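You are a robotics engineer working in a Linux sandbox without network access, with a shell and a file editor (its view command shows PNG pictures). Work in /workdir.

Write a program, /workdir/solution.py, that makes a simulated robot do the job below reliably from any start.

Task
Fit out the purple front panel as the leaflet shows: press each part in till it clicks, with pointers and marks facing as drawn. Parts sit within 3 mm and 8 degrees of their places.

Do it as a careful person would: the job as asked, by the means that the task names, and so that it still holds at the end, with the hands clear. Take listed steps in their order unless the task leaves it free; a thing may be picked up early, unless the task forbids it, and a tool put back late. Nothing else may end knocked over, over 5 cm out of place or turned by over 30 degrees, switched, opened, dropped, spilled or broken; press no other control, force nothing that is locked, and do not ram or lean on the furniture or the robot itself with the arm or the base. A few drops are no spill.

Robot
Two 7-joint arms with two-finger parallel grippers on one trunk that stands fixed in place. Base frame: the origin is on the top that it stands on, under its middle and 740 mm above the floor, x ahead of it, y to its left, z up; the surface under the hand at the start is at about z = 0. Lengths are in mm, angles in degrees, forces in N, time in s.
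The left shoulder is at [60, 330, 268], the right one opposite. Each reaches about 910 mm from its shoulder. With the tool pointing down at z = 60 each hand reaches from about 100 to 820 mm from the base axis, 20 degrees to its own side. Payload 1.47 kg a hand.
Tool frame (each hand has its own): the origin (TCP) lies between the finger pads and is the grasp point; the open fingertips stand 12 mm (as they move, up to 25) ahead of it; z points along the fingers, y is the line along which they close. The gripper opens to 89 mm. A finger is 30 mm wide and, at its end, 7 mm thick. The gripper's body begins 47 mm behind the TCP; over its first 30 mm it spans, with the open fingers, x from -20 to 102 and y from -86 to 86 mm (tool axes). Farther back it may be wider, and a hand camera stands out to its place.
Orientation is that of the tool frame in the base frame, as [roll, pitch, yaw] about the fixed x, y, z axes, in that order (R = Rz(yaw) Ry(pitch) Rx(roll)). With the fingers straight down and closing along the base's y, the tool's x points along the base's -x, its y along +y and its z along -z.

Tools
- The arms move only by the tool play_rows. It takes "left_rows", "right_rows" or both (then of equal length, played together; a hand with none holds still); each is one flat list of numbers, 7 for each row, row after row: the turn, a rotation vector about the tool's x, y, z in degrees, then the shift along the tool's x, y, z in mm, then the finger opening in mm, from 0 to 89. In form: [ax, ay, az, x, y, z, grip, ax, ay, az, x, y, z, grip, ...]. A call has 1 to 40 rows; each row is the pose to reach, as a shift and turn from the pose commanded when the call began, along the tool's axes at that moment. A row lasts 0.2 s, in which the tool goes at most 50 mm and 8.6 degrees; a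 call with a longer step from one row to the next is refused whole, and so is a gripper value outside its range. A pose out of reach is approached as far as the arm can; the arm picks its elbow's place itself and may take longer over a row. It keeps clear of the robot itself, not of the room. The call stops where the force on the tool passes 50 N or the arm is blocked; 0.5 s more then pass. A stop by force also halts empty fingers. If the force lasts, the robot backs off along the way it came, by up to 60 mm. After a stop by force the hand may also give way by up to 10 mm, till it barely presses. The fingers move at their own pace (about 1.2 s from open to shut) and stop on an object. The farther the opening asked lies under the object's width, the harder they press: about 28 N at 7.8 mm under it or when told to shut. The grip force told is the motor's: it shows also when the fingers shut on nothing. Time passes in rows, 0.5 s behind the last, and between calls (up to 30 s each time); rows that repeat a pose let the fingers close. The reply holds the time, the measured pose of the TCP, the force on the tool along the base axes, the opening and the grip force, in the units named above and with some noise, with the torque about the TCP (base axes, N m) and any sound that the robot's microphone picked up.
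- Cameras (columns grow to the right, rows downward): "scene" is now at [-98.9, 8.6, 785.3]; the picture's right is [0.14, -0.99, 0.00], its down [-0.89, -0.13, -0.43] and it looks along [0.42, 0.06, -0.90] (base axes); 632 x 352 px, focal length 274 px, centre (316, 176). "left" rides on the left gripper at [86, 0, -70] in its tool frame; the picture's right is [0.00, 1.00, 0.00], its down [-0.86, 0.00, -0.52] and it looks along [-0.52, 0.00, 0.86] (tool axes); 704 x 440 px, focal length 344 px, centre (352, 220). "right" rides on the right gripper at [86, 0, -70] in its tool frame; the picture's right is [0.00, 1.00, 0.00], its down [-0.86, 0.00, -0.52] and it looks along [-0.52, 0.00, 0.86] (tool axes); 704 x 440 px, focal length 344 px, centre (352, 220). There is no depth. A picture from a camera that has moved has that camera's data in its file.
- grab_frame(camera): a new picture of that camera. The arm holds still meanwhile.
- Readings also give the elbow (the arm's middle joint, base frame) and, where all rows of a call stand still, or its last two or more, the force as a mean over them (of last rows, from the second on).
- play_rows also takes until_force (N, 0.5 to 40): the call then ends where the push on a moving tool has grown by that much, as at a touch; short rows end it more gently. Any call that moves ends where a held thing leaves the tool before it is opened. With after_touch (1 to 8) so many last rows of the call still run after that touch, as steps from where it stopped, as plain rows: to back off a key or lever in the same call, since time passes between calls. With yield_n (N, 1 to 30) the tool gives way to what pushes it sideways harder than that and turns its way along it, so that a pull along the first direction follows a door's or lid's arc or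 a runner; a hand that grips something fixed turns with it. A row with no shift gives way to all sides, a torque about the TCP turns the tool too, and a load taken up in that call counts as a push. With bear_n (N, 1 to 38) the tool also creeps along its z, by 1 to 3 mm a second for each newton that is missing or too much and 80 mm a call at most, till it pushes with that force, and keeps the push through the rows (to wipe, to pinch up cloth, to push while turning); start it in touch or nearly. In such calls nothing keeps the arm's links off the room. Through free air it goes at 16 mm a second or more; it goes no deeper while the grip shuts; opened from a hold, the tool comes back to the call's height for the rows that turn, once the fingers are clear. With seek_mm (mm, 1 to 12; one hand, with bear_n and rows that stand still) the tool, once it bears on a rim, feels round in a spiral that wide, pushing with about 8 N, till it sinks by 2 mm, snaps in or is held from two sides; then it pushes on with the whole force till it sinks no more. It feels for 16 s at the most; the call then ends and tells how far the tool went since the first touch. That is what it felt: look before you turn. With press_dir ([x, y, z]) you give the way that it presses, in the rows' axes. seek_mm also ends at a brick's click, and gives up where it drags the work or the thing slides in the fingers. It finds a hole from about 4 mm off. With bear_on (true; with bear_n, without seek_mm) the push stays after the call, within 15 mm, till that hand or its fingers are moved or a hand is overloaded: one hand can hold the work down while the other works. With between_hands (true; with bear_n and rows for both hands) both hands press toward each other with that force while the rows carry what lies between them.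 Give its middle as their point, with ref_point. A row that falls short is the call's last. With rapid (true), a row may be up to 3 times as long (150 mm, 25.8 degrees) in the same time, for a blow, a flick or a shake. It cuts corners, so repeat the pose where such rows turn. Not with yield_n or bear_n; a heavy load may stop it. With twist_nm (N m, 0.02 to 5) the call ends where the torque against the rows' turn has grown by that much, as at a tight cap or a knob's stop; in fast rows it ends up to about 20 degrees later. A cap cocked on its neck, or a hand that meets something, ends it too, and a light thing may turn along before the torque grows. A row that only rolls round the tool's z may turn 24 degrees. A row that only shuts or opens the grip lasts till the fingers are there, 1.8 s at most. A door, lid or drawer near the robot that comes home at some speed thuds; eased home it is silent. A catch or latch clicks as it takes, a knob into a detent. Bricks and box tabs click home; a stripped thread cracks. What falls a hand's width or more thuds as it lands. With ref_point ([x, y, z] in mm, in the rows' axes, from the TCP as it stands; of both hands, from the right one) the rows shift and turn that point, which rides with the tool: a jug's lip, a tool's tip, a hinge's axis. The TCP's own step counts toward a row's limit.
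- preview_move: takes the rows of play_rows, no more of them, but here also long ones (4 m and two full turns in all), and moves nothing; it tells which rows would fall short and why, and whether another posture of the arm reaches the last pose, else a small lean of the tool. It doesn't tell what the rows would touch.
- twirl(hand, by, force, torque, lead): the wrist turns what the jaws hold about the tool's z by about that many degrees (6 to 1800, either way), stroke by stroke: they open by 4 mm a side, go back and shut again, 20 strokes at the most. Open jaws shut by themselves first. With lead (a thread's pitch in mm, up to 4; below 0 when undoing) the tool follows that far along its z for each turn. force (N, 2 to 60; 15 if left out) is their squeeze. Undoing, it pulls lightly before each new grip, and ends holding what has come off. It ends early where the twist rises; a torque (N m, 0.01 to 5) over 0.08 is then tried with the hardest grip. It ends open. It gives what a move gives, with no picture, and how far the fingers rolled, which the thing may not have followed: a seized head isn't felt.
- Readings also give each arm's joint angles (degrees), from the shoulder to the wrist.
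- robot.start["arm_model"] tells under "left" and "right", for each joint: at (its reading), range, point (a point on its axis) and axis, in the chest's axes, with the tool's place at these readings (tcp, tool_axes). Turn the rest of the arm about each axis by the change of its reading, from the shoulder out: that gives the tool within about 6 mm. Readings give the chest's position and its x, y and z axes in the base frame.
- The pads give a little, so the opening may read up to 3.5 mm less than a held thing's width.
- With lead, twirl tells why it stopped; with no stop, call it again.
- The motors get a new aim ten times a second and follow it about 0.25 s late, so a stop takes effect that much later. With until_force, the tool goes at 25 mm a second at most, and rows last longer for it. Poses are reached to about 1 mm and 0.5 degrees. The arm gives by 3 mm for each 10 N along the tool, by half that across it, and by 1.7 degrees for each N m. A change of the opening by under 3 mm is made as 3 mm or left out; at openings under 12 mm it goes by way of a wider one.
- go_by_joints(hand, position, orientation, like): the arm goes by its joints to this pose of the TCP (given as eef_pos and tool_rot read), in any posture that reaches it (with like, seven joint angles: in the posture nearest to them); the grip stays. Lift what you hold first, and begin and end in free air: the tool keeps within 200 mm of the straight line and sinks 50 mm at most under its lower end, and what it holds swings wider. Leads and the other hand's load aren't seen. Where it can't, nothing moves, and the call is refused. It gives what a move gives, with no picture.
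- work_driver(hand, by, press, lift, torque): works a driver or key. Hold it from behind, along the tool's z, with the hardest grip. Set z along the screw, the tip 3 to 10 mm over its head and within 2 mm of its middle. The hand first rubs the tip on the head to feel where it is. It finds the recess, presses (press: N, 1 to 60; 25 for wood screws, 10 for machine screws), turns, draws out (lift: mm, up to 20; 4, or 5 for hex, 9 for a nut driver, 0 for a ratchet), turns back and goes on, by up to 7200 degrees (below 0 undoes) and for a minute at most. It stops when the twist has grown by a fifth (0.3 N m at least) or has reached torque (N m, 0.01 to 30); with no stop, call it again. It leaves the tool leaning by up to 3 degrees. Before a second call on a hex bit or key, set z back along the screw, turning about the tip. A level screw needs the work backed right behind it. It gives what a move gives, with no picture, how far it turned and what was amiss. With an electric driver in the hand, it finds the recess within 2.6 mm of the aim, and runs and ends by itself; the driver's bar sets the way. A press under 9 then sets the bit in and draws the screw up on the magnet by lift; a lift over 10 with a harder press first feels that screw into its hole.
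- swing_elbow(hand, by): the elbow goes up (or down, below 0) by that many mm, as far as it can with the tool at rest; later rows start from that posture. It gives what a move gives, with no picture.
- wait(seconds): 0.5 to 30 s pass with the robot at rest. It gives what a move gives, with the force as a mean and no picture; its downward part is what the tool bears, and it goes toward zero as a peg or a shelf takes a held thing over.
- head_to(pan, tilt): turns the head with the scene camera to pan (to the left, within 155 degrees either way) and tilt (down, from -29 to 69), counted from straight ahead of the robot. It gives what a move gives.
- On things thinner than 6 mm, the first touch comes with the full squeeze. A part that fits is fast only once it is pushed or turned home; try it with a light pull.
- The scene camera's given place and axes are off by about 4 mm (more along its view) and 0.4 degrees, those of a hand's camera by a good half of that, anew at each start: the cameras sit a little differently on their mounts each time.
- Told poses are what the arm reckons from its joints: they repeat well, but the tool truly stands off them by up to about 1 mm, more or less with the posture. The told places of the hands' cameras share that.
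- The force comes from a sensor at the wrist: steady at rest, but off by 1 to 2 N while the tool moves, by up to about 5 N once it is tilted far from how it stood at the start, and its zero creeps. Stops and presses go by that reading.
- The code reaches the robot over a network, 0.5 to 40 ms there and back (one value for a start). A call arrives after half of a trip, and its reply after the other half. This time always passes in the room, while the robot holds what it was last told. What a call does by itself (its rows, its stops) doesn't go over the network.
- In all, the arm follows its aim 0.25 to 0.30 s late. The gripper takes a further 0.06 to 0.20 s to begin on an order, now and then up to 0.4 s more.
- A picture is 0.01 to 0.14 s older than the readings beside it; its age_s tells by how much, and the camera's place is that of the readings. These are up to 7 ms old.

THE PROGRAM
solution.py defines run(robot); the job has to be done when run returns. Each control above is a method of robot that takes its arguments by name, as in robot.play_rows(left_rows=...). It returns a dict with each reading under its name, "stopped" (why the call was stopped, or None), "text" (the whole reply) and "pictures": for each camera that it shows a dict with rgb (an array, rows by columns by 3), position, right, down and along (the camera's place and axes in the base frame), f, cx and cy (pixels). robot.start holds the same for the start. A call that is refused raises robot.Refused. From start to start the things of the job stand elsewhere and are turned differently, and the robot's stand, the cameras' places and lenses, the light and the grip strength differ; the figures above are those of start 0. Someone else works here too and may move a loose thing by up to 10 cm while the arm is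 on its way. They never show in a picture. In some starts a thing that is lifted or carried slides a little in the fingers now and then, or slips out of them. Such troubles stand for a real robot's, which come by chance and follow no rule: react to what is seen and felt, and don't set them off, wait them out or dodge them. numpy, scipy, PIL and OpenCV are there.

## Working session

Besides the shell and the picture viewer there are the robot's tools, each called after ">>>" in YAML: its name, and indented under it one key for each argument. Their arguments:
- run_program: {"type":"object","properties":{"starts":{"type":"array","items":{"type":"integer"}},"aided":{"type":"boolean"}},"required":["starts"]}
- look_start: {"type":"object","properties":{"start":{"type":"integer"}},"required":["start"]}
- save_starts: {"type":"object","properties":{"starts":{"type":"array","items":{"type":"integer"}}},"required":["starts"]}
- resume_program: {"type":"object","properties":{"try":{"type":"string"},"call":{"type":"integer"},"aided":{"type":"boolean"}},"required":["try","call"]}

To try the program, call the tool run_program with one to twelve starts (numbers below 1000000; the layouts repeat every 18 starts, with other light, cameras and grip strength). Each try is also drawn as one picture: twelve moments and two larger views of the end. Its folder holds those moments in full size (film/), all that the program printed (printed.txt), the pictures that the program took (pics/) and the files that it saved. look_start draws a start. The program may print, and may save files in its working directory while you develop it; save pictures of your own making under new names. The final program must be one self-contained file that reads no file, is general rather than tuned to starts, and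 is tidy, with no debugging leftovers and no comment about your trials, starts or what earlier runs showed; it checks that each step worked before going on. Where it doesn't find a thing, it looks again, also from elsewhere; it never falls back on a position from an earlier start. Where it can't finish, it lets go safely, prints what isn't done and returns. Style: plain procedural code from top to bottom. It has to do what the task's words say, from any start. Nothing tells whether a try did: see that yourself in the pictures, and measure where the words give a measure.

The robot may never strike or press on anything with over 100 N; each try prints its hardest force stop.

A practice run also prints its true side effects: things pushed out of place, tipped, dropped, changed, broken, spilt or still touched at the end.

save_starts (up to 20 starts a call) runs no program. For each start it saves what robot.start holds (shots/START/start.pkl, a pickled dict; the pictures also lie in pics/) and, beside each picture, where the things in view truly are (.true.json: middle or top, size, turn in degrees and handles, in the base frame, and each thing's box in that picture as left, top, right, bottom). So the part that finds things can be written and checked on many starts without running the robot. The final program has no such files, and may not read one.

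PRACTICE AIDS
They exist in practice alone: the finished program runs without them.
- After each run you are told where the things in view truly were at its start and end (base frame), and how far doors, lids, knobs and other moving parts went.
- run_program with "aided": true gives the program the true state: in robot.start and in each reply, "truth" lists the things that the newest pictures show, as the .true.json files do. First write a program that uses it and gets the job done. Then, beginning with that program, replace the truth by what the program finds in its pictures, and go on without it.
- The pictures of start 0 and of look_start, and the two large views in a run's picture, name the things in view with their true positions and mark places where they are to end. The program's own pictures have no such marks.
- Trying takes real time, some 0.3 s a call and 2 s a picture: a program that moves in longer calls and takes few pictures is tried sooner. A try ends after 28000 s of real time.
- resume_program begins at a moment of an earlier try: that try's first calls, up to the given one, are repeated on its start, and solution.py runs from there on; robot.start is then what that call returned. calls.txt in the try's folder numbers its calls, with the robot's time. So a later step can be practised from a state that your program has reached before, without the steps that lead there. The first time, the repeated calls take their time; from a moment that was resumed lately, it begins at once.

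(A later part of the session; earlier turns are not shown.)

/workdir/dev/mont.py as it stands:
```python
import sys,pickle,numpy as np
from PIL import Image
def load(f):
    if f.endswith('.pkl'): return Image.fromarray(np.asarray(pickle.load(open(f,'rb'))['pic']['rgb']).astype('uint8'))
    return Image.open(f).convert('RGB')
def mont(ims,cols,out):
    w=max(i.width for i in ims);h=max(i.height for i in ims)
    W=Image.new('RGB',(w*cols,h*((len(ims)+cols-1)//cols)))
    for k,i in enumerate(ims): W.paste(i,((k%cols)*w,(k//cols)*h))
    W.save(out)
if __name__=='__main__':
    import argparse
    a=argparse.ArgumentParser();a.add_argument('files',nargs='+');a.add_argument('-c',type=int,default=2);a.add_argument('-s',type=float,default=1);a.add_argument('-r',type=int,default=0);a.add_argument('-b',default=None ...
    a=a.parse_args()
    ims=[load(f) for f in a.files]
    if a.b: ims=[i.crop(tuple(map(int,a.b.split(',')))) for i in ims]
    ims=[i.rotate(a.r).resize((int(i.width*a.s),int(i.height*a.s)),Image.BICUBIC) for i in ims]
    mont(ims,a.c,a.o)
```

```bash
cd /workdir && cat src/c_motion.py
```

```text
# ---------------------------------------------------------------- room to move

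def box(frame, length, width, low, high, x=0, y=0, rounded=False):
    half = np.array([length, width, high - low]) / 2
    return frame[0], carry(frame, [x, y, (low + high) / 2]), half, half[0] * rounded


def obstacles(hand, without=()):
    """All that a hand has to keep clear of, as boxes and drums."""
    ground = level_frame(0, 0, 0, 0)
    boxes = [box(ground, 104, 104, 0, 55, rounded=True), box(ground, 110, 70, 0, 900, -8)]
    for side, (x, y) in SHOULDER.items():
        boxes += [box(ground, 128, 128, 0, 14, x, y, True), box(ground, 116, 116, 0, 330, x, y, True)]
        if side != hand:
            boxes.append(box(ground, 260, 260, 170, 600, x, y, True))
    if "leaflet" in JOB:
        sheet = JOB["leaflet"][0] @ turn("y", LEAFLET_LEAN), JOB["leaflet"][1]
        boxes.append(box(sheet, 186, LEAFLET_WIDTH + 10, -20, LEAFLET_SLANT + 5, 90))
    if "panel" in JOB:
        boxes += [box(JOB["panel"], 254, 184, -FACE, -12), box(JOB["panel"], 230, 160, -FACE, 0)]
        boxes += [box(seat(name), 12, 12, -5, PARTS[name]["travel"], rounded=True) for name in PARTS if "knob" in name]
    for name, frame in {**JOB["loose"], **{name: seat(name) for name in JOB["fitted"]}}.items():
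        length, width, height = PARTS[name]["size"]
        if name not in without:
            boxes.append(box(frame, length, width, 0, height, rounded=is_round(name)))
    return boxes


def room(points, boxes):
    """The least distance between a cloud of points and the obstacles."""
    least = np.inf
    low, high = points.min(0), points.max(0)
    for rotation, centre, half, radius in boxes:
        if np.linalg.norm(centre - np.clip(centre, low, high)) - np.linalg.norm(half) < least:
            x, y, z = (abs((points - centre) @ rotation) - half + (radius, radius, 0)).T
            flat = np.hypot(x.clip(0), y.clip(0)) + np.maximum(x, y).clip(max=0) - radius
            least = min(least, (np.hypot(flat.clip(0), z.clip(0)) + np.maximum(flat, z).clip(max=0)).min())
    return least


@functools.lru_cache(None)
def gripper_points(opening):
    """Points on the fingers, the gripper's body and the camera, in the tool's frame."""
    tip, half = fingertip(opening), opening / 2
    points = [(x, side * (half + share * thickness), tip - back)
              for back, thickness in ((0, 7), (8, 7), (15, 11), (26, 11), (37, 30), (55, 42))
              for x in np.linspace(-15, 15, 5) for side in (-1, 1) for share in (0, .5, 1)]
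    points += itertools.product((-22, 0, 22), np.linspace(-1, 1, 7) * max(half + 44, 66), (-45, -77))
    points += itertools.product(np.linspace(30, 106, 5), np.linspace(-50, 50, 5), (-45, -100))
    return np.vstack([points] + [disc(48, z)[::2] for z in (-77, -130, -190, -247)])


def gripper_room(pose, opening, boxes):
    return room(carry(tool_frame(pose), gripper_points(opening)), boxes)


def polar(hand, pose):
    """The wrist's distance and direction from the shoulder, and its roll, which has its stop at 0 and 360."""
    offset = carry(tool_frame(pose), FLANGE)[:2] - SHOULDER[hand]
    return np.linalg.norm(offset), bearing(offset), SIDE[hand] * (pose[3] - bearing(offset)) % 360


def strain(hand, pose):
    """0 for a pose that the arm takes with ease, 1 at the limit of what it can do."""
    distance, direction, roll = polar(hand, pose)
    stretch = np.hypot(distance - 76, carry(tool_frame(pose), FLANGE)[2] - 268)
    return max(ramp(distance - 35 * ramp(roll, 260, 310), 230, 185), ramp(stretch, 500, 615),
               ramp(abs(roll - 180), 135, 166), ramp(abs(direction), 100, 140))


def effort(hand, pose):
    """About how many seconds the way to a pose takes."""
    now = tool_pose(hand)
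    _, direction, roll = np.subtract(polar(hand, pose), polar(hand, now))
    return max(np.linalg.norm(pose[:3] - now[:3]) / 220, abs(direction + SIDE[hand] * roll) / 40)


# ---------------------------------------------------------------- moving

def tool_pose(hand):
    rotation, origin = tool(hand)
    return np.array([*origin, bearing(rotation[:, 1]) - 90, bearing([-rotation[2, 2], rotation[2, 0]])])


def shifted(pose, x=0, y=0, z=0):
    return pose + (x, y, z, 0, 0)


def sweep(hand, start, end):
    """Poses from start to end: straight where that is possible, around the shoulder and never past the roll's stop."""
    first, last = polar(hand, start), polar(hand, end)
    share = np.linspace(0, 1, 60)
    distance, direction, roll = np.linspace(first, last, 60).T
    angle = np.radians(abs(last[1] - first[1])) + 1e-6
    straight = np.sin(angle) / (np.sin((1 - share) * angle) / first[0] + np.sin(share * angle) / last[0])
    distance = np.maximum(straight if angle < 2.8 else distance, np.minimum(distance, 250))
    poses = np.linspace(start, end, 60)
    poses[:, 3] = direction + SIDE[hand] * roll
    places = distance * np.exp(1j * np.radians(direction))
    places += FLANGE[2] * np.sin(np.radians(poses[:, 4])) * np.exp(1j * np.radians(poses[:, 3]))
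    poses[:, :2] = SHOULDER[hand] + np.c_[places.real, places.imag]
    return poses


def in_steps(poses, step):
    """A path as rows of at most so many mm and 8 degrees."""
    moves = np.diff(poses, axis=0)
    rows = np.r_[0, np.cumsum(np.maximum(np.linalg.norm(moves[:, :3], axis=1) / step, np.hypot(*moves[:, 3:].T) / 8) + 1e-6)]
    marks = np.linspace(0, rows[-1], int(rows[-1]) + 2)[1:]
    return np.array([np.interp(marks, rows, column) for column in np.transpose(poses)]).T


def route(hand, goal, opening):
    """A free way to a pose: up, across, if need be by way of the lane between mast and leaflet, and down."""
    points, boxes = gripper_points(opening), obstacles(hand)
    if holds(hand):
        points = np.vstack([points, corners(JOB["held"]["name"], JOB["held"]["frame"])])
    ends = [tool_pose(hand), goal]
    tops = [shifted(end, z=max(0, CRUISE - carry(tool_frame(end), points)[:, 2].min())) for end in ends]
    needed = min(10, *(room(carry(tool_frame(top), points), boxes) - 1 for top in tops))
    lane = JOB["leaflet"][1][0] / 2 + 30 if "leaflet" in JOB else 300
    for pull, rise in ((0, 0), (0, 15), (50, 15), (100, 20), (160, 30), (100, 120), (250, 220)):
        vias = [shifted(top, x=np.clip(lane - top[0], -pull, pull), z=min(rise, max(0, 330 - top[2]))) for top in tops]
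        for via, top in zip(vias, tops):
            roll = polar(hand, top)[2] + wrap(polar(hand, via)[2] - polar(hand, top)[2])
            via[3] += SIDE[hand] * (np.clip(roll, 14, 346) - roll)
        stops = [ends[0], tops[0], *vias, tops[1], ends[1]]
        legs = [sweep(hand, start, end) for start, end in zip(stops, stops[1:])]
        clouds = [carry(tool_frame(pose), points) for pose in in_steps(np.vstack(legs[1:-1]), 15)]
        if all(cloud[:, 2].min() > CRUISE - 20 and room(cloud, boxes) >= needed for cloud in clouds):
            return np.vstack(legs)
    raise OutOfReach("there is no free way")


def as_rows(hand, poses):
    rotation, origin = tool(hand)
    rows = [[*Rotation.from_matrix(rotation.T @ frame[0]).as_rotvec(degrees=True), *(frame[1] - origin) @ rotation,
             JOB["grip"][hand]] for frame in map(tool_frame, poses)]
    return {f"{hand}_rows": np.ravel(rows).tolist()}


def holds(hand):
    return JOB["held"] is not None and JOB["held"]["hand"] == hand


def held_frame():
    return chain(tool(JOB["held"]["hand"]), JOB["held"]["frame"])


def set_grip(hand, opening):
    JOB["grip"][hand] = opening
    call("play_rows", **{f"{hand}_rows": [0, 0, 0, 0, 0, 0, float(opening)]})
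    return reading(hand, "width")


def play(hand, poses, **options):
    """Plays poses as rows and tells why they stopped, if they did; notices when a held part is lost."""
    stopped = call("play_rows", **as_rows(hand, poses), **options)["stopped"]
    if holds(hand) and ("left the tool" in str(stopped) or reading(hand, "width") < JOB["held"]["width"] - 4):
        if set_grip(hand, SHUT) < 6:
            name = JOB["held"]["name"]
            JOB["last seen"][name], JOB["held"] = held_frame()[1], None
            JOB["tumbled"].add(name)
            raise Setback("it slipped out of the fingers")
    return stopped


def follow(hand, path, step):
    poses = in_steps(path, step)
    for stretch in np.array_split(poses, len(poses) // 22 + 1):
        stopped = play(hand, stretch)
        if stopped or np.linalg.norm(tool(hand)[1] - stretch[-1][:3]) > 15:
            raise Setback(f"the {hand} arm did not get there ({stopped or 'out of reach'})")


def straight_to(hand, goal):
    now = tool_pose(hand)
    now[3] = goal[3] + wrap(now[3] - goal[3])
    return np.array([now, goal])


def settle(hand, goal, within=.4):
    """Goes straight to a pose near by, and corrects what error is left."""
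    for _ in range(3):
        path = straight_to(hand, goal)
        if abs(path[0] - goal).max() > within:
            follow(hand, path, 25)


def feel(hand, goal, force=4, step=2):
    """Goes gently towards a pose; tells whether something was touched on the way."""
    poses = in_steps(straight_to(hand, goal), step)
    return any(play(hand, stretch, until_force=force) for stretch in np.array_split(poses, len(poses) // 40 + 1))


def travel(hand, goal, opening=None, onward=()):
    """Takes a hand to a pose, the other one being parked first; the onward poses must be in reach too."""
    for other in JOB["at work"] - {hand}:
        park(other)
    width = round(float(reading(hand, "width")))
    path = route(hand, goal, width if opening is None else min(width, opening))
    preview = call("preview_move", **as_rows(hand, [*in_steps(path, 45)[::-3][::-1][-36:], *onward]))
    if f"{hand} hand would fall short" in preview:
        raise OutOfReach(f"the {hand} arm cannot get there")
    JOB["at work"].add(hand)
    if opening is not None and opening < width - 3:
        set_grip(hand, opening)
    follow(hand, path, 25 if holds(hand) else 45)
    if opening is not None and opening > width + 3:
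        set_grip(hand, opening)


def travel_to_any(choices):
    """Takes the first of the choices (hand, goal, opening, onward) that proves to be in reach; gives its number."""
    failed = []
    for number, (hand, goal, *rest) in enumerate(choices):
        alike = [hand == other and np.abs([*(goal - pose)[:3] / 3, *wrap(goal - pose)[3:]]).max() < 16 for other, pose in failed]
        if len(failed) < 10 and not any(alike):
            try:
                travel(hand, goal, *rest)
                return number
            except OutOfReach:
                failed.append((hand, goal))
    raise OutOfReach("no hand has the room and the reach for it")


def park(hand):
    """Swings an arm out to its side, with the elbow up."""
    x, y = SHOULDER[hand] + (70, 370 * SIDE[hand])
    poses = [np.array([x, y, 320, yaw, 0]) for yaw in range(0, 360, 15)]
    JOB["at work"].discard(hand)
    try:
        travel(hand, min(poses, key=lambda pose: effort(hand, pose) + 50 * strain(hand, pose)))
    finally:
        JOB["at work"].add(hand)
    call("swing_elbow", hand=hand, by=150)
    JOB["at work"].discard(hand)
```

```bash
cd /workdir && cat src/d_job.py
```

```text
# ---------------------------------------------------------------- looking around

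def look(hand):
    """Takes a picture and brings the map of the loose parts up to date."""
    view = take_view(hand)
    if holds(hand):
        view["fingers"] += [("unknown", corners(JOB["held"]["name"], held_frame()))]
    note_parts(view)
    return view


def note_parts(view):
    JOB["loose"] = {name: frame for name, frame in JOB["loose"].items() if not is_gone(view, name, frame)}
    for name, (frame, quality) in find_parts(view).items():
        if not (JOB["held"] and JOB["held"]["name"] == name) and (name not in JOB["loose"] or quality > .7):
            JOB["loose"][name], JOB["last seen"][name] = frame, frame[1]


def go_to_see(point, distance, hands=SIDE, yaw=None):
    """Points a hand's camera at a place, if possible looking along the given yaw; tells which hand."""
    sight = CAMERA + distance * turn("y", -21)[:, 2]
    choices = []
    for hand in hands:
        boxes = obstacles(hand)
        for angles in itertools.product(range(0, 360, 15), (0, 20, -15)):
            pose = np.array([*(point - tool_frame([0, 0, 0, *angles])[0] @ sight), *angles])
            if strain(hand, pose) < .8 and gripper_room(pose, OPEN, boxes) > 25:
                cost = effort(hand, pose) + 4 * strain(hand, pose) + abs(pose[4]) / 5 + 4 * (hand not in JOB["at work"])
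                choices.append((cost + (0 if yaw is None else abs(wrap(pose[3] - yaw)) / 6), hand, pose))
    choices.sort(key=lambda choice: choice[0])
    return choices[travel_to_any([(hand, pose, OPEN) for _, hand, pose in choices])][1]


def find_workplace():
    """Finds the panel and the leaflet with the scene camera."""
    for pan, tilt in ((None, None), (0, 58), (30, 55), (-30, 55), (0, 42)):
        if pan is not None:
            call("head_to", pan=pan, tilt=tilt)
        view = make_view(call("grab_frame", camera="scene")["pictures"]["scene"])
        if find_panel(view) and find_leaflet(view):
            return
    raise Setback("the panel or its leaflet is not to be seen")


def calibrate(hand):
    """Measures a hand's camera against the panel, and surveys that hand's side of the bench."""
    centre = JOB["panel"][1]
    JOB["mount"][hand], views = np.zeros(6), []
    for roll in (60, 180, 300):
        go_to_see(centre, 250, [hand], bearing(centre[:2] - SHOULDER[hand]) + SIDE[hand] * roll)
        views.append(take_view(hand))
    mount, panel, quality = fit_mount(views)
    if quality < .6:
        raise Setback(f"the {hand} camera does not show the panel clearly")
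    JOB["mount"][hand], JOB["panel"] = mount, panel
    views = [remount(view, mount) for view in views]
    measure_leaflet(views)
    for view in views:
        note_parts(view)
    look(go_to_see(centre + (-20, 250 * SIDE[hand], -FACE), 400, [hand], -90 * SIDE[hand]))


def search(name):
    """Looks for a part, first around where it was last seen, then all over the bench from changing sides."""
    last = JOB["last seen"].get(name)
    spots = [JOB["panel"][1] + (x, y, -FACE) for y in (0, 190, 370, -190, -370) for x in (130, -170)]
    if last is not None:
        spots = [last * (1, 1, 0)] * 3 + sorted(spots, key=lambda spot: np.linalg.norm(spot - last))
    for number, spot in enumerate(spots * 2):
        if name in JOB["loose"]:
            return
        if number == (len(spots) if last is None else 2):
            JOB["tumbled"].add(name)
        try:
            look(go_to_see(spot, 330, yaw=None if number == 0 else 110 * number))
        except OutOfReach:
            continue
    if name not in JOB["loose"]:
        raise Lost("it is nowhere to be seen")


def locate(name):
    """A loose part's frame; one that may have tumbled is looked at from three sides."""
    search(name)
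    frame = JOB["loose"][name]
    if name in JOB["tumbled"]:
        centre, views, yaw = middle(name, frame), [], None
        for _ in range(3):
            hand = go_to_see(centre, 200, yaw=yaw)
            views.append(take_view(hand))
            yaw = tool_pose(hand)[3] + 110
        frame = study_part(views, name, centre)
        if lean(frame) < 8:
            floor = 0 if frame[1][2] < 5 else frame[1][2]
            frame = fit_upright(views, name, level_frame(*frame[1][:2], floor, heading(frame)))[0]
            JOB["tumbled"].remove(name)
        JOB["loose"][name] = frame
    return frame


# ---------------------------------------------------------------- picking up and putting aside

def grip_sides(name, frame):
    """The yaws at which the fingers can close on a part, with its width there."""
    size, axes = PARTS[name]["size"], frame[0].T
    if not is_round(name):
        return [(bearing(axes[i]) + side, size[i]) for i in (0, 1) for side in (-90, 90)
                if abs(axes[i][2]) < .4 and size[i] < 70]
    yaws = range(0, 360, 15) if abs(axes[2][2]) > .97 else bearing(axes[2]) + np.array([0, 180])
    return [(yaw, size[0]) for yaw in yaws]


def grips(name, frame):
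    """Ways to grip a part: the pose, the width, and the pitch at which it would be set down.

    That pitch sets a lying part upright, and lays one that is upside down on its side.
    """
    part = PARTS[name]
    head = np.mean(part["head"])
    for (yaw, width), pitch in itertools.product(grip_sides(name, frame), (0, -10, 10, -20, 20, -27, 30, 42, 54, 65)):
        tilt = bearing((turn("z", -yaw) @ frame[0][:, 2])[[2, 0]])
        end = pitch - tilt if abs(tilt) < 115 else pitch + (90 if pitch < 0 else -90)
        if not PITCH_RANGE[0] - 6 < end < PITCH_RANGE[1] + 6:
            continue
        end = np.clip(end, *PITCH_RANGE)
        axes, later = tool_frame([0, 0, 0, yaw, pitch])[0], tool_frame([0, 0, 0, yaw, end])[0]
        origin = carry(frame, [0, 0, head]) + axes[:, 2] * (head - part["tips"] - fingertip(width))
        for up in (axes @ later[2], np.array([0, 0, 1])):
            tips = carry((axes, origin), rect(30, width, fingertip(width)))
            origin = origin + up * max(0, (corners(name, frame) @ up).min() + 2.2 - (tips @ up).min())
        yield np.array([*origin, yaw, pitch]), width, end


def seat_pose(name, held, yaw):
    """The tool's pose, at about this yaw, in which a part so held sits in its seat."""
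    yaw += misturn(name, chain(tool_frame([0, 0, 0, yaw, 0]), held))
    return np.array([*(seat(name)[1] - tool_frame([0, 0, 0, yaw, 0])[0] @ held[1]), yaw, 0])


def tightness(gap):
    return 40 / gap - 3 if gap < 13 else 0


def ways_to_seat(hand, name, held, width, start):
    """The poses in which a hand can fit a part so held, with their costs, the best first."""
    boxes, ways = obstacles(hand, [name])[:], []
    for yaw in range(0, 360, PARTS[name]["repeat"] or 30):
        pose = seat_pose(name, held, yaw)
        sunk = FACE + fingertip(width) - pose[2]
        gap = gripper_room(shifted(pose, z=max(0, sunk + 6)), width + RELEASE, boxes)
        hardship = max(strain(hand, pose), strain(hand, shifted(pose, z=60)))
        if gap > 1.5 and hardship < 1:
            roll = abs(polar(hand, pose)[2] - polar(hand, start)[2])
            ways.append((tightness(gap) + 8 * hardship + roll / 60, pose))
    return sorted(ways, key=lambda way: way[0])


def plan_grips(name, frame):
    """The possible grips, the best first; one from which the part cannot be fitted at once is a last resort."""
    plans = []
    for hand in SIDE:
        boxes = obstacles(hand, [name])
        for pose, width, end in grips(name, frame):
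            if strain(hand, pose) >= 1:
                continue
            gaps = {spare: gripper_room(pose, width + spare, boxes) for spare in (16, 11, 6)}
            spare = max(gaps, key=lambda spare: min(gaps[spare], spare / 2) + spare / 100)
            if gaps[spare] < 1:
                continue
            direct = pose[4] == 0 and lean(frame) < 1
            ways = direct and ways_to_seat(hand, name, chain(inverse(tool_frame(pose)), frame), width, pose)
            cost = tightness(min(gaps[spare], spare)) + 8 * strain(hand, pose) + effort(hand, pose) / 2
            cost += polar(hand, pose)[0] / 150 + (ways[0][0] if ways else 40 + abs(pose[4]) / 4)
            plans.append(dict(cost=cost, hand=hand, pose=pose, width=width, opening=width + spare, end=end, direct=bool(ways)))
    return sorted(plans, key=lambda plan: plan["cost"])


def approach(name):
    """Brings open fingers over a part, following it with the camera; gives the grip and the part's frame."""
    frame = locate(name)
    plans = plan_grips(name, frame)
    plan = plans[travel_to_any([(p["hand"], shifted(p["pose"], z=100), p["opening"], [p["pose"]]) for p in plans])]
    hand = plan["hand"]
    for height in (100, 36):
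        settle(hand, shifted(plan["pose"], z=height), 3)
        view = look(hand)
        seen = track_part(view, name, frame)
        if seen is None or abs(wrap(misturn(name, seen) - misturn(name, frame), PARTS[name]["repeat"] or 360)) > 20:
            if seen is not None:
                JOB["loose"][name] = seen
            elif JOB["loose"].get(name) is frame:
                del JOB["loose"][name]
            raise Setback("it does not lie as it did")
        twist = 0 if is_round(name) else Rotation.from_matrix(seen[0] @ frame[0].T).as_rotvec(degrees=True)[2]
        plan["pose"] = plan["pose"] + (*(middle(name, seen) - middle(name, frame))[:2], 0, twist, 0)
        frame = JOB["loose"][name] = seen
        if gripper_room(plan["pose"], plan["opening"], obstacles(hand, [name])) < .3:
            raise Setback("something is in the fingers' way")
    settle(hand, shifted(plan["pose"], z=36), .8)
    return plan, frame


def pick_up(name):
    """Grips a part and measures how it sits in the fingers; tells whether it can be fitted from this grip."""
    plan, frame = approach(name)
    hand, pose = plan["hand"], plan["pose"]
    if feel(hand, pose, step=4):
        if tool(hand)[1][2] > pose[2] + 3:
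            del JOB["loose"][name]
            settle(hand, shifted(pose, z=45), 3)
            raise Setback("the fingers met something on their way down")
        pose[2] = tool(hand)[1][2] + 1.5
    settle(hand, pose, .8)
    width = set_grip(hand, SHUT)
    del JOB["loose"][name]
    if abs(width - plan["width"]) > 4:
        set_grip(hand, plan["opening"])
        settle(hand, shifted(pose, z=45), 3)
        JOB["tumbled"].add(name)
        raise Setback("the fingers did not close on it properly")
    axes = tool(hand)[0]
    frame = frame[0], frame[1] - axes[:, 1] * carry(inverse(tool(hand)), middle(name, frame))[1]
    if plan["direct"]:
        view = take_view(hand)
        starts = [(frame[0] @ turn("z", yaw), frame[1]) for yaw in ((0, 180) if name == "rocker switch" else (0,))]
        fits = [fit_part([view], name, start, [2, 1, .05, .05, .05, 2], axes, True, (7, 4, 3, 2, 2)) for start in starts]
        frame = max(fits, key=lambda fit: fit[1])[0]
        if not is_round(name):
            frame = turn("z", wrap(heading(tool(hand)) - heading(frame), 90)) @ frame[0], frame[1]
    JOB["held"] = dict(name=name, hand=hand, frame=chain(inverse(tool(hand)), frame), width=plan["width"], pitch=plan["end"])
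    return plan["direct"]


def free_places():
    """Poses in which the held part would stand on the bench with room all around it, the best first."""
    name, hand, held, pitch = (JOB["held"][key] for key in ("name", "hand", "frame", "pitch"))
    boxes, places = obstacles(hand), []
    for x, y in itertools.product(range(-160, 121, 40), range(-340, 341, 40)):
        spot = JOB["panel"][1] + (x, y, -FACE)
        space = min(room(spot[None] + (0, 0, 10), boxes) - max(PARTS[name]["size"]) / 2, 70)
        if space < 25 or min(np.linalg.norm(spot[:2] - shoulder) for shoulder in SHOULDER.values()) < 230:
            continue
        for yaw in range(0, 360, 20):
            frame = chain(tool_frame([0, 0, 0, yaw, pitch]), held)
            pose = np.array([*(spot - middle(name, frame))[:2], -corners(name, frame)[:, 2].min(), yaw, pitch])
            if strain(hand, pose) < .8 and gripper_room(pose, JOB["held"]["width"] + 16, boxes) > 10:
                cost = effort(hand, pose) / 2 + 5 * strain(hand, pose) + abs(misturn(name, frame)) / 40 - space / 10
                places.append((cost, pose))
    return [pose for _, pose in sorted(places, key=lambda place: place[0])]


def let_go(spare):
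    """Opens the fingers and lifts them off the part."""
    hand, width = JOB["held"]["hand"], JOB["held"]["width"]
    JOB["held"] = None
    set_grip(hand, width + spare)
    settle(hand, shifted(tool_pose(hand), z=34), 3)


def put_aside():
    """Sets the held part down on a free place, to be picked up anew."""
    name, hand = JOB["held"]["name"], JOB["held"]["hand"]
    places = free_places()
    pose = places[travel_to_any([(hand, shifted(pose, z=CRUISE), None, [pose]) for pose in places])]
    look(hand)
    boxes = obstacles(hand)
    if min(room(corners(name, chain(tool_frame(pose), JOB["held"]["frame"])), boxes),
           gripper_room(pose, JOB["held"]["width"] + 16, boxes)) < 5:
        raise Setback("the place to set it down is not free")
    settle(hand, shifted(pose, z=30), 3)
    feel(hand, shifted(pose, z=-5), 3)
    frame = held_frame()
    if lean(frame) > 3:
        JOB["tumbled"].add(name)
    else:
        frame = level_frame(*frame[1][:2], 0, heading(frame))
    JOB["loose"][name], JOB["last seen"][name] = frame, frame[1]
    let_go(16)


# ---------------------------------------------------------------- fitting

def clicks():
    return JOB["heard"]["snap"] - JOB["heard"]["pop"]


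def aim_at_seat():
    """Measures the panel, and a knob's pointer, from where the hand is; gives the pose that seats the held part."""
    name, hand = JOB["held"]["name"], JOB["held"]["hand"]
    view = take_view(hand)
    measure_panel(view, [("unknown", corners(name, held_frame()))])
    if "knob" in name:
        JOB["held"]["frame"] = chain(inverse(tool(hand)), read_pointer(view, name, held_frame(), tool(hand)[0]))
    pose = seat_pose(name, JOB["held"]["frame"], tool_pose(hand)[3])
    if not 6 < polar(hand, tool_pose(hand))[2] + SIDE[hand] * wrap(pose[3] - tool_pose(hand)[3]) < 354:
        raise Setback("it has turned too far in the fingers")
    return pose


def push(hand, wanted):
    """Pushes down harder step by step till the click is heard, giving way to side forces, and eases off."""
    inward = SHOULDER[hand] - tool(hand)[1][:2]
    start = tool_pose(hand)
    for force in (9, 14, 18, 22, 22, 26, 26, 30, 30, 34, 34, 34):
        felt = reading(hand, "force")
        down = np.clip((force - felt[2]) / 1.8, 0, 6)
        aside = np.clip(felt[:2] / 4, -3, 3) + .35 * down * inward / np.linalg.norm(inward)
        if play(hand, [shifted(tool_pose(hand), *aside, -down)]) or clicks() >= wanted:
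            break
    play(hand, [shifted(start, z=30)])


def press_top(hand, name, wanted):
    """Presses on a part that sits in its place, with the tips of the shut fingers."""
    boxes, choices = obstacles(hand, [name]), []
    for yaw in heading(JOB["panel"]) + np.arange(0, 360, 15):
        top = corners(name, seat(name))[:, 2].max()
        place = seat(name)[1]
        if name == "rocker switch":
            # Its top slopes: the edge of the fingertips is to meet it over the middle.
            across = abs(turn("z", yaw - heading(JOB["panel"]))[:2, 0]) @ (15, 7)
            place, top = carry(seat(name), [1 - across, 0, 0]), top - 3
        pose = np.array([*place[:2], top + fingertip(SHUT), yaw, 0])
        square = is_round(name) or abs(wrap(yaw - heading(JOB["panel"]), 90)) < 1
        if square and strain(hand, pose) < 1 and gripper_room(pose, SHUT, boxes) > 2:
            choices.append((effort(hand, pose) + 3 * strain(hand, pose), pose))
    poses = [pose for _, pose in sorted(choices, key=lambda choice: choice[0])]
    above = PARTS[name]["travel"] + 4
    pose = poses[travel_to_any([(hand, shifted(pose, z=above), SHUT) for pose in poses])]
    settle(hand, shifted(pose, z=above), .8)
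    if not feel(hand, shifted(pose, z=-4)):
        return False
    push(hand, wanted)
    return True


def insert():
    """Sets the held part into its place and presses it till it clicks."""
    held = JOB["held"]
    name, hand, stroke = held["name"], held["hand"], PARTS[held["name"]]["travel"]
    poses = [pose for _, pose in ways_to_seat(hand, name, held["frame"], held["width"], tool_pose(hand))]
    travel_to_any([(hand, shifted(pose, z=stroke + 14), None, [pose]) for pose in poses])
    wanted, pops = clicks() + 1, JOB["heard"]["pop"]
    pose = aim_at_seat()
    settle(hand, shifted(pose, z=stroke + 9))

    def depth():
        return pose[2] + stroke - tool(hand)[1][2]

    feel(hand, shifted(pose, z=-2))
    if depth() < 2.5 and clicks() < wanted:
        play(hand, [tool_pose(hand)] * 2, bear_n=8, seek_mm=4)
    if "knob" in name and clicks() < wanted:
        turned = aim_at_seat()
        if abs(misturn(name, held_frame())) > 2.5:
            follow(hand, straight_to(hand, np.r_[turned[:2], tool(hand)[1][2] + 1, turned[3:]]), 25)
            feel(hand, shifted(turned, z=-2))
    if depth() >= 2.5 and clicks() < wanted and PARTS[name]["tips"] + PARTS[name]["seat"][2] > 0:
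        play(hand, [tool_pose(hand)] * 2, bear_n=18, seek_mm=2)
    if depth() < 2.5 and clicks() < wanted:
        raise Setback("it does not go into its place")
    gripped = tool_pose(hand)
    let_go(RELEASE)
    JOB["last seen"][name] = seat(name)[1]
    for _ in range(2):
        if clicks() < wanted and not press_top(hand, name, wanted):
            JOB["tumbled"].add(name)
            raise Setback("it has not stayed in its place")
    for other in JOB["fitted"][::-1] if JOB["heard"]["pop"] > pops else ():
        if clicks() < wanted:
            press_top(hand, other, wanted)
    if clicks() < wanted:
        travel(hand, shifted(gripped, z=34), held["width"] + RELEASE)
        feel(hand, gripped)
        JOB["held"] = held if set_grip(hand, SHUT) > 6 else None
        raise Setback("it does not click")


def fit(name):
    if JOB["held"]:
        put_aside()
    if not pick_up(name):
        raise Setback("it needs another grip")
    insert()
    JOB["fitted"].append(name)


def attempt(tries, step, *arguments):
    """Tries a step till it works; tells whether it did."""
    for _ in range(tries):
        try:
            step(*arguments)
            return True
        except (Setback, JOB["robot"].Refused) as trouble:
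            print(step.__name__.replace("_", " "), *arguments, "-", trouble)
            if isinstance(trouble, Lost):
                break
    return False


def run(robot):
    JOB.clear()
    JOB.update({"robot": robot, "reading": robot.start, "heard": {"snap": 0, "pop": 0}, "held": None,
                "at work": set(), "grip": dict.fromkeys(SIDE, OPEN), "mount": dict.fromkeys(SIDE, np.zeros(6)),
                "loose": {}, "last seen": {}, "tumbled": set(), "fitted": []})
    ready = (all(attempt(3, park, hand) for hand in SIDE) and attempt(2, find_workplace)
             and all(attempt(3, calibrate, hand) for hand in SIDE))
    for name in PARTS:
        ready = ready and attempt(12, fit, name)
    if JOB["held"]:
        attempt(4, put_aside)
    for hand in list(JOB["at work"]):
        attempt(3, park, hand)
    missing = [name for name in PARTS if name not in JOB["fitted"]]
    print("Not fitted: " + ", ".join(missing) if missing else "All parts have clicked into their places.")
```

```bash
cd /workdir && cat dev/lib.py dev/t16.py dev/t18.py dev/base.py dev/t5.py; ls runs shots 2>/dev/null | tr '\n' ' '; ls runs/012_start1 | head -20 | tr '\n' ' '; nproc; free -g
```

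```text
import sys,glob,pickle,time,json,os,numpy as np
from PIL import Image
np.set_printoptions(suppress=True,linewidth=220,precision=2)
exec(compile(''.join(open(f).read() for f in sorted(glob.glob('/workdir/src/*.py'))),'sol','exec'))
from mont import mont
NM={'red socket':'red cable socket','black socket':'black cable socket','yellow lamp':'yellow pilot lamp','green lamp':'green pilot lamp','red cap':'red dust cap','black cap':'black dust cap'}
def tn(n): return NM.get(n,n)
def overlay(view,solids,wanted=None,box=None,s=3):
    E=model_edges(view,solids,range(len(solids)) if wanted is None else wanted); p=edge_pixels(view,solids,E)
    if box is None: box=(int(p[:,0].min()-15),int(p[:,1].min()-15),int(p[:,0].max()+15),int(p[:,1].max()+15))
    im=Image.fromarray(np.clip(view['rgb'],0,255).astype('uint8')).crop(box); im=np.array(im.resize((int(im.width*s),int(im.height*s)),Image.BICUBIC))
    for q in ((p-box[:2]+.5)*s-.5).round().astype(int):
        if 0<=q[0]<im.shape[1] and 0<=q[1]<im.shape[0]: im[q[1],q[0]]=(0,255,255)
    return Image.fromarray(im[::-1,::-1])
def load(run,n):
    run=glob.glob(f'/workdir/runs/{run}')[0]
    d=pickle.load(open(f'{run}/v{int(n):04d}.pkl','rb')); JOB.clear(); JOB.update(d['job']); d['pic']['rgb']=cv2.imdecode(d['pic']['rgb'],1); h=d['cam']
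    v=make_view(d['pic']) if h=='scene' else make_view(d['pic'],JOB['mount'][h],finger_solids(tool(h),reading(h,'width')))
    return v,h,{t['name']:t for t in d['truth'] or []}
def sheet(ims,c,out='/workdir/pics/m.png'):
    W,H=max(i.width for i in ims),max(i.height for i in ims); M=Image.new('RGB',(W*c,H*((len(ims)+c-1)//c)))
    for i,im in enumerate(ims): M.paste(im,(i%c*W,i//c*H))
    M.save(out)
from lib import *
ims=[]
for a in sys.argv[1:]:
    v,h,T=load(*a.split(':')); n=JOB['held']['name']
    measure_panel(v,[('unknown',corners(n,held_frame()))])
    ims.append(overlay(v,panel_solids(v,JOB['panel'])+v['fingers']+part_solids(v,n,held_frame()),None,(100,40,604,400),1.3))
    print(a,JOB['panel'][1],middle(n,held_frame()),T and (T[tn(n)]['centre'],T[tn(n)]['yaw']))
sheet(ims,2)
from lib import *
for run in sys.argv[1:]:
  rows={h:[] for h in SIDE}
  for f in sorted(glob.glob(f'/workdir/runs/{run}/v*.pkl')):
    d=pickle.load(open(f,'rb')); JOB.update(d['job']); h=d['cam']
    if h=='scene': continue
    p=d['pic']; T=tool(h); c=carry(inverse(T),p['position']); A=T[0].T@np.array([p['right'],p['down'],p['along']]).T
    N=np.array([[0,1,0],[-np.cos(np.radians(31.15)),0,-np.sin(np.radians(31.15))],[-np.sin(np.radians(31.15)),0,np.cos(np.radians(31.15))]]).T
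    rows[h].append((f[-8:-4],tool_pose(h),c,Rotation.from_matrix(A@N.T).as_rotvec(degrees=True),p.get('age_s')))
  for r in rows['right'][:34]: print(r[0],r[1].round(),r[2].round(1),r[3].round(2),r[4])
print(p.keys())
import numpy as np, pickle, time, json
from scipy.spatial.transform import Rotation as Rot
S={}
def note(r):
    S['last']=r
    return r
def pose(hand):
    r=S['last']
    return np.array(r[hand+'_eef_pos'],float), Rot.from_euler('xyz',r[hand+'_tool_rot'],degrees=True).as_matrix()
def down(yaw=0,pitch=0):
    return Rot.from_euler('z',yaw,degrees=True).as_matrix()@np.diag([-1.,1,-1])@Rot.from_euler('y',pitch,degrees=True).as_matrix()
def rows_to(hand,p,R,grip,step=45,turn=8):
    p0,R0=pose(hand)
    d=R0.T@(np.array(p,float)-p0); a=Rot.from_matrix(R0.T@R).as_rotvec(degrees=True)
    n=int(max(1,np.ceil(np.linalg.norm(d)/step),np.ceil(np.linalg.norm(a)/turn)))
    return [[*(a*k/n),*(d*k/n),grip] for k in range(1,n+1)]
def play(hand,rows,**kw):
    return note(S['robot'].play_rows(**{hand+'_rows':[float(v) for r in rows for v in r]},**kw))
def move(hand,p,R,grip=89,step=45,turn=8,**kw):
    return play(hand,rows_to(hand,p,R,grip,step,turn),**kw)
def grab(cam,name=None):
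    r=S['robot'].grab_frame(camera=cam)
    pic=r['pictures'][cam]
    if name: pickle.dump(dict(pic=pic,truth=r.get('truth'),last={k:v for k,v in S['last'].items() if k!='pictures'}),open(name+'.pkl','wb'))
    return pic
CAM=np.array([86.,0,-70])
def cam_at(hand,c,yaw,pitch,grip=89):
    R=down(yaw,pitch)
    return move(hand,np.array(c)-R@CAM,R,grip)
def look_at(hand,target,yaw,elev_from_vertical,dist,grip=89,off=0):
    pitch=31.15-elev_from_vertical-off
    e=np.radians(elev_from_vertical); y=np.radians(yaw)
    d=np.array([np.sin(e)*np.cos(y),np.sin(e)*np.sin(y),-np.cos(e)])
    return cam_at(hand,np.array(target)-dist*d,yaw,pitch,grip)
SIDE={'left':1,'right':-1}
def shoulder(hand): return np.array([60.,330*SIDE[hand]])
def wrap(a): return (a+180)%360-180
def polar(hand):
    p,R=pose(hand); d=p[:2]-shoulder(hand); az=np.degrees(np.arctan2(d[1],d[0]))
    yaw=np.degrees(np.arctan2(-R[0,1],R[1,1])); near=S['last'][hand+'_joint angles'][6]+180
    return np.array([np.hypot(*d),az,p[2],near+wrap(SIDE[hand]*(yaw-az)-near)])
def topolar(hand,p,yaw):
    d=np.array(p[:2])-shoulder(hand); az=np.degrees(np.arctan2(d[1],d[0]))
    return np.array([np.hypot(*d),az,p[2],(SIDE[hand]*(yaw-az))%360])
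def unpolar(hand,q):
    a=np.radians(q[1]); return np.array([*(shoulder(hand)+q[0]*np.array([np.cos(a),np.sin(a)])),q[2]]), q[1]+SIDE[hand]*q[3]
def prev(hand,qs,grip=50):
    p0,R0=pose(hand); y0=unpolar(hand,polar(hand))[1]; rows=[]
    for q in qs:
        p,y=unpolar(hand,q); rows+=[0,0,-(y-y0),*(R0.T@(p-p0)),grip]
    return S['robot'].preview_move(**{hand+'_rows':[float(v) for v in rows]})
def travel(hand,p,yaw,grip,step=40):
    a=polar(hand); b=topolar(hand,p,yaw)
    n=int(max(1,np.ceil(np.sqrt((b[0]-a[0])**2+(b[2]-a[2])**2+(np.radians(b[1]-a[1])*max(a[0],b[0]))**2)/step),np.ceil(abs(unpolar(hand,a)[1]-unpolar(hand,b)[1])/7.5)))
    W=[unpolar(hand,a+(b-a)*k/n) for k in range(1,n+1)]
    for i in range(0,n,22):
        p0,R0=pose(hand)
        r=play(hand,[[*Rot.from_matrix(R0.T@down(y)).as_rotvec(degrees=True),*(R0.T@(q-p0)),grip] for q,y in W[i:i+22]])
        if r['stopped']: print('STOP',r['stopped']); break
    return r
def tip(w): return 12+np.sqrt(55**2-(35.465-(89-w)/2)**2)-42.04
STD={'stopped','text','clock','truth','pictures','chest position','chest axes','head pan, tilt'}
def show(tag,hand):
    r=S['last']
    ex={k:v for k,v in r.items() if k not in STD and not k.startswith(('left_','right_')) and 'joints allow' not in k and 'stopped' not in k}
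    print(' ',tag,r[hand+'_eef_pos'],'F',r[hand+'_force'],'w',r[hand+'_width'],r[hand+'_grip_force'],(r['stopped'] or '').split('): ')[-1][:45],ex or '')
PARTS={ # seat x,y, width x,y, stem, height
 'red cable socket':((-79,-40),32,32,16,31),'black cable socket':((-79,40),32,32,16,31),'vent grille':((-25,0),38,110,8,16),
 'rocker switch':((36,-53),32,25,13,30),'amp meter':((88,45),30,49,14,23),'yellow pilot lamp':((90,-53),19,19,13,28),'green pilot lamp':((90,-8),19,19,13,28),
 'small knob':((36,-6),19,19,4,19),'large knob':((36,47),30,30,4,19),'red dust cap':((-79,-40),21,21,8,20),'black dust cap':((-79,40),21,21,8,20)}
STD|={'arm_model'}
def note(r):
    S['last']=r
    if r.get('heard') not in (None,'snap') or (r['stopped'] and 'as was asked' not in r['stopped'] and 'it sank' not in r['stopped']): print('  !!',r['clock'],r.get('heard'),r['stopped'],r['left_eef_pos'],r['right_eef_pos'])
    return r
def jump(hand,p,yaw):
    r,az,z,rel=topolar(hand,p,yaw)
    a,b=r-76,z+246.8-268; d=np.hypot(a,b); base=np.arctan2(a,b)
    al=base-np.arccos(np.clip((297.7**2+d*d-351.2**2)/(2*297.7*d),-1,1)); be=base+np.arccos(np.clip((351.2**2+d*d-297.7**2)/(2*351.2*d),-1,1))
    q2=np.degrees(al)-10.2; q24=np.degrees(be)+12.7
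    like=[-SIDE[hand]*az,q2,0,q24-q2,0,180-q24,np.clip(rel-180,-172,172)]
    t=S['last']['clock']; t0=time.time()
    try: r=note(S['robot'].go_by_joints(hand=hand,position=[float(v) for v in p],orientation=[float(v) for v in Rot.from_matrix(down(yaw)).as_euler('xyz',degrees=True)],like=[float(v) for v in like]))
    except S['robot'].Refused as e:
        print('refused',e); return travel(hand,p,yaw,89)
    print('   jump',round(r['clock']-t,1),round(time.time()-t0,1),(np.array(r[hand+'_joint angles'])-like).round(),(pose(hand)[0]-p).round(1))
from lib import *
def V(d):
    JOB['reading']=d['last']; h=min(SIDE,key=lambda h:np.linalg.norm(d['pic']['position']-reading(h,'eef_pos')))
    return make_view(d['pic'],JOB['mount'][h],finger_solids(tool(h),reading(h,'width'))),h
def setup(run):
    LD=lambda n: pickle.load(open(f'{run}/{n}.pkl','rb'))
    JOB.clear(); JOB.update(fitted=[],tumbled=set(),mount={h:np.zeros(6) for h in SIDE})
    if os.path.exists(run+'/job.pk') and __name__!='__main__': JOB.update(pickle.load(open(run+'/job.pk','rb'))); return LD
    t=time.time(); d=LD('scene'); v=make_view(d['pic']); T={t['name']:t for t in json.load(open('/workdir/shots/%d/pics/000_scene.true.json'%(int(run.split('start')[1])%18)))['things']}
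    print(run,find_panel(v),JOB['panel'][1],heading(JOB['panel']).round(1),find_leaflet(v),JOB['leaflet'][1],heading(JOB['leaflet']).round(1),T['leaflet']['centre'],T['leaflet']['yaw'],round(time.time()-t,1))
    for h in SIDE:
        JOB['mount'][h],JOB['panel'],q=fit_mount([V(LD(f'cal_{h}{i}'))[0] for i in range(3)])
        measure_leaflet([V(LD(n))[0] for n in (f'cal_{h}2',f'survey_{h}0')])
        print('  ',h,JOB['mount'][h],JOB['panel'][1],heading(JOB['panel']).round(2),q.round(2),JOB['leaflet'][1],heading(JOB['leaflet']).round(1))
    pickle.dump(JOB,open(run+'/job.pk','wb'))
    return LD
if __name__=='__main__':
    for run in sorted(glob.glob('/workdir/runs/008*')): setup(run)
    for s in range(18):
        JOB.clear(); JOB.update(fitted=[])
        v=make_view(pickle.load(open(f'/workdir/shots/{s}/start.pkl','rb'))['pictures']['scene']); T={t['name']:t for t in json.load(open(f'/workdir/shots/{s}/pics/000_scene.true.json'))['things']}
        print(s,find_panel(v) and (JOB['panel'][1][:2]-T['front panel']['centre'][:2]),heading(JOB['panel']).round(),find_leaflet(v) and (carry(JOB['leaflet'],[96.5,0,0])[:2]-T['leaflet']['centre'][:2]).round(),end=' | ')
runs: 002_start1 003_start1 004_start1 005_start1 006_start1 007_start1 008_start10 008_start13 008_start16 008_start19 008_start22 008_start4 009_start4 010_start10 011_start10 012_start1 012_start2  shots: 0 1 10 11 12 13 14 15 16 17 2 3 4 5 6 7 8 9 calls.txt film film.png log.txt pics printed.txt solution.py v0007.pkl v0010.pkl v0013.pkl v0016.pkl v0019.pkl v0025.pkl v0028.pkl v0031.pkl v0034.pkl v0038.pkl v0040.pkl v0043.pkl v0046.pkl 2
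               total        used        free      shared  buff/cache   available
Mem:               3           0           3           0           0           3
Swap:              0           0           0
```

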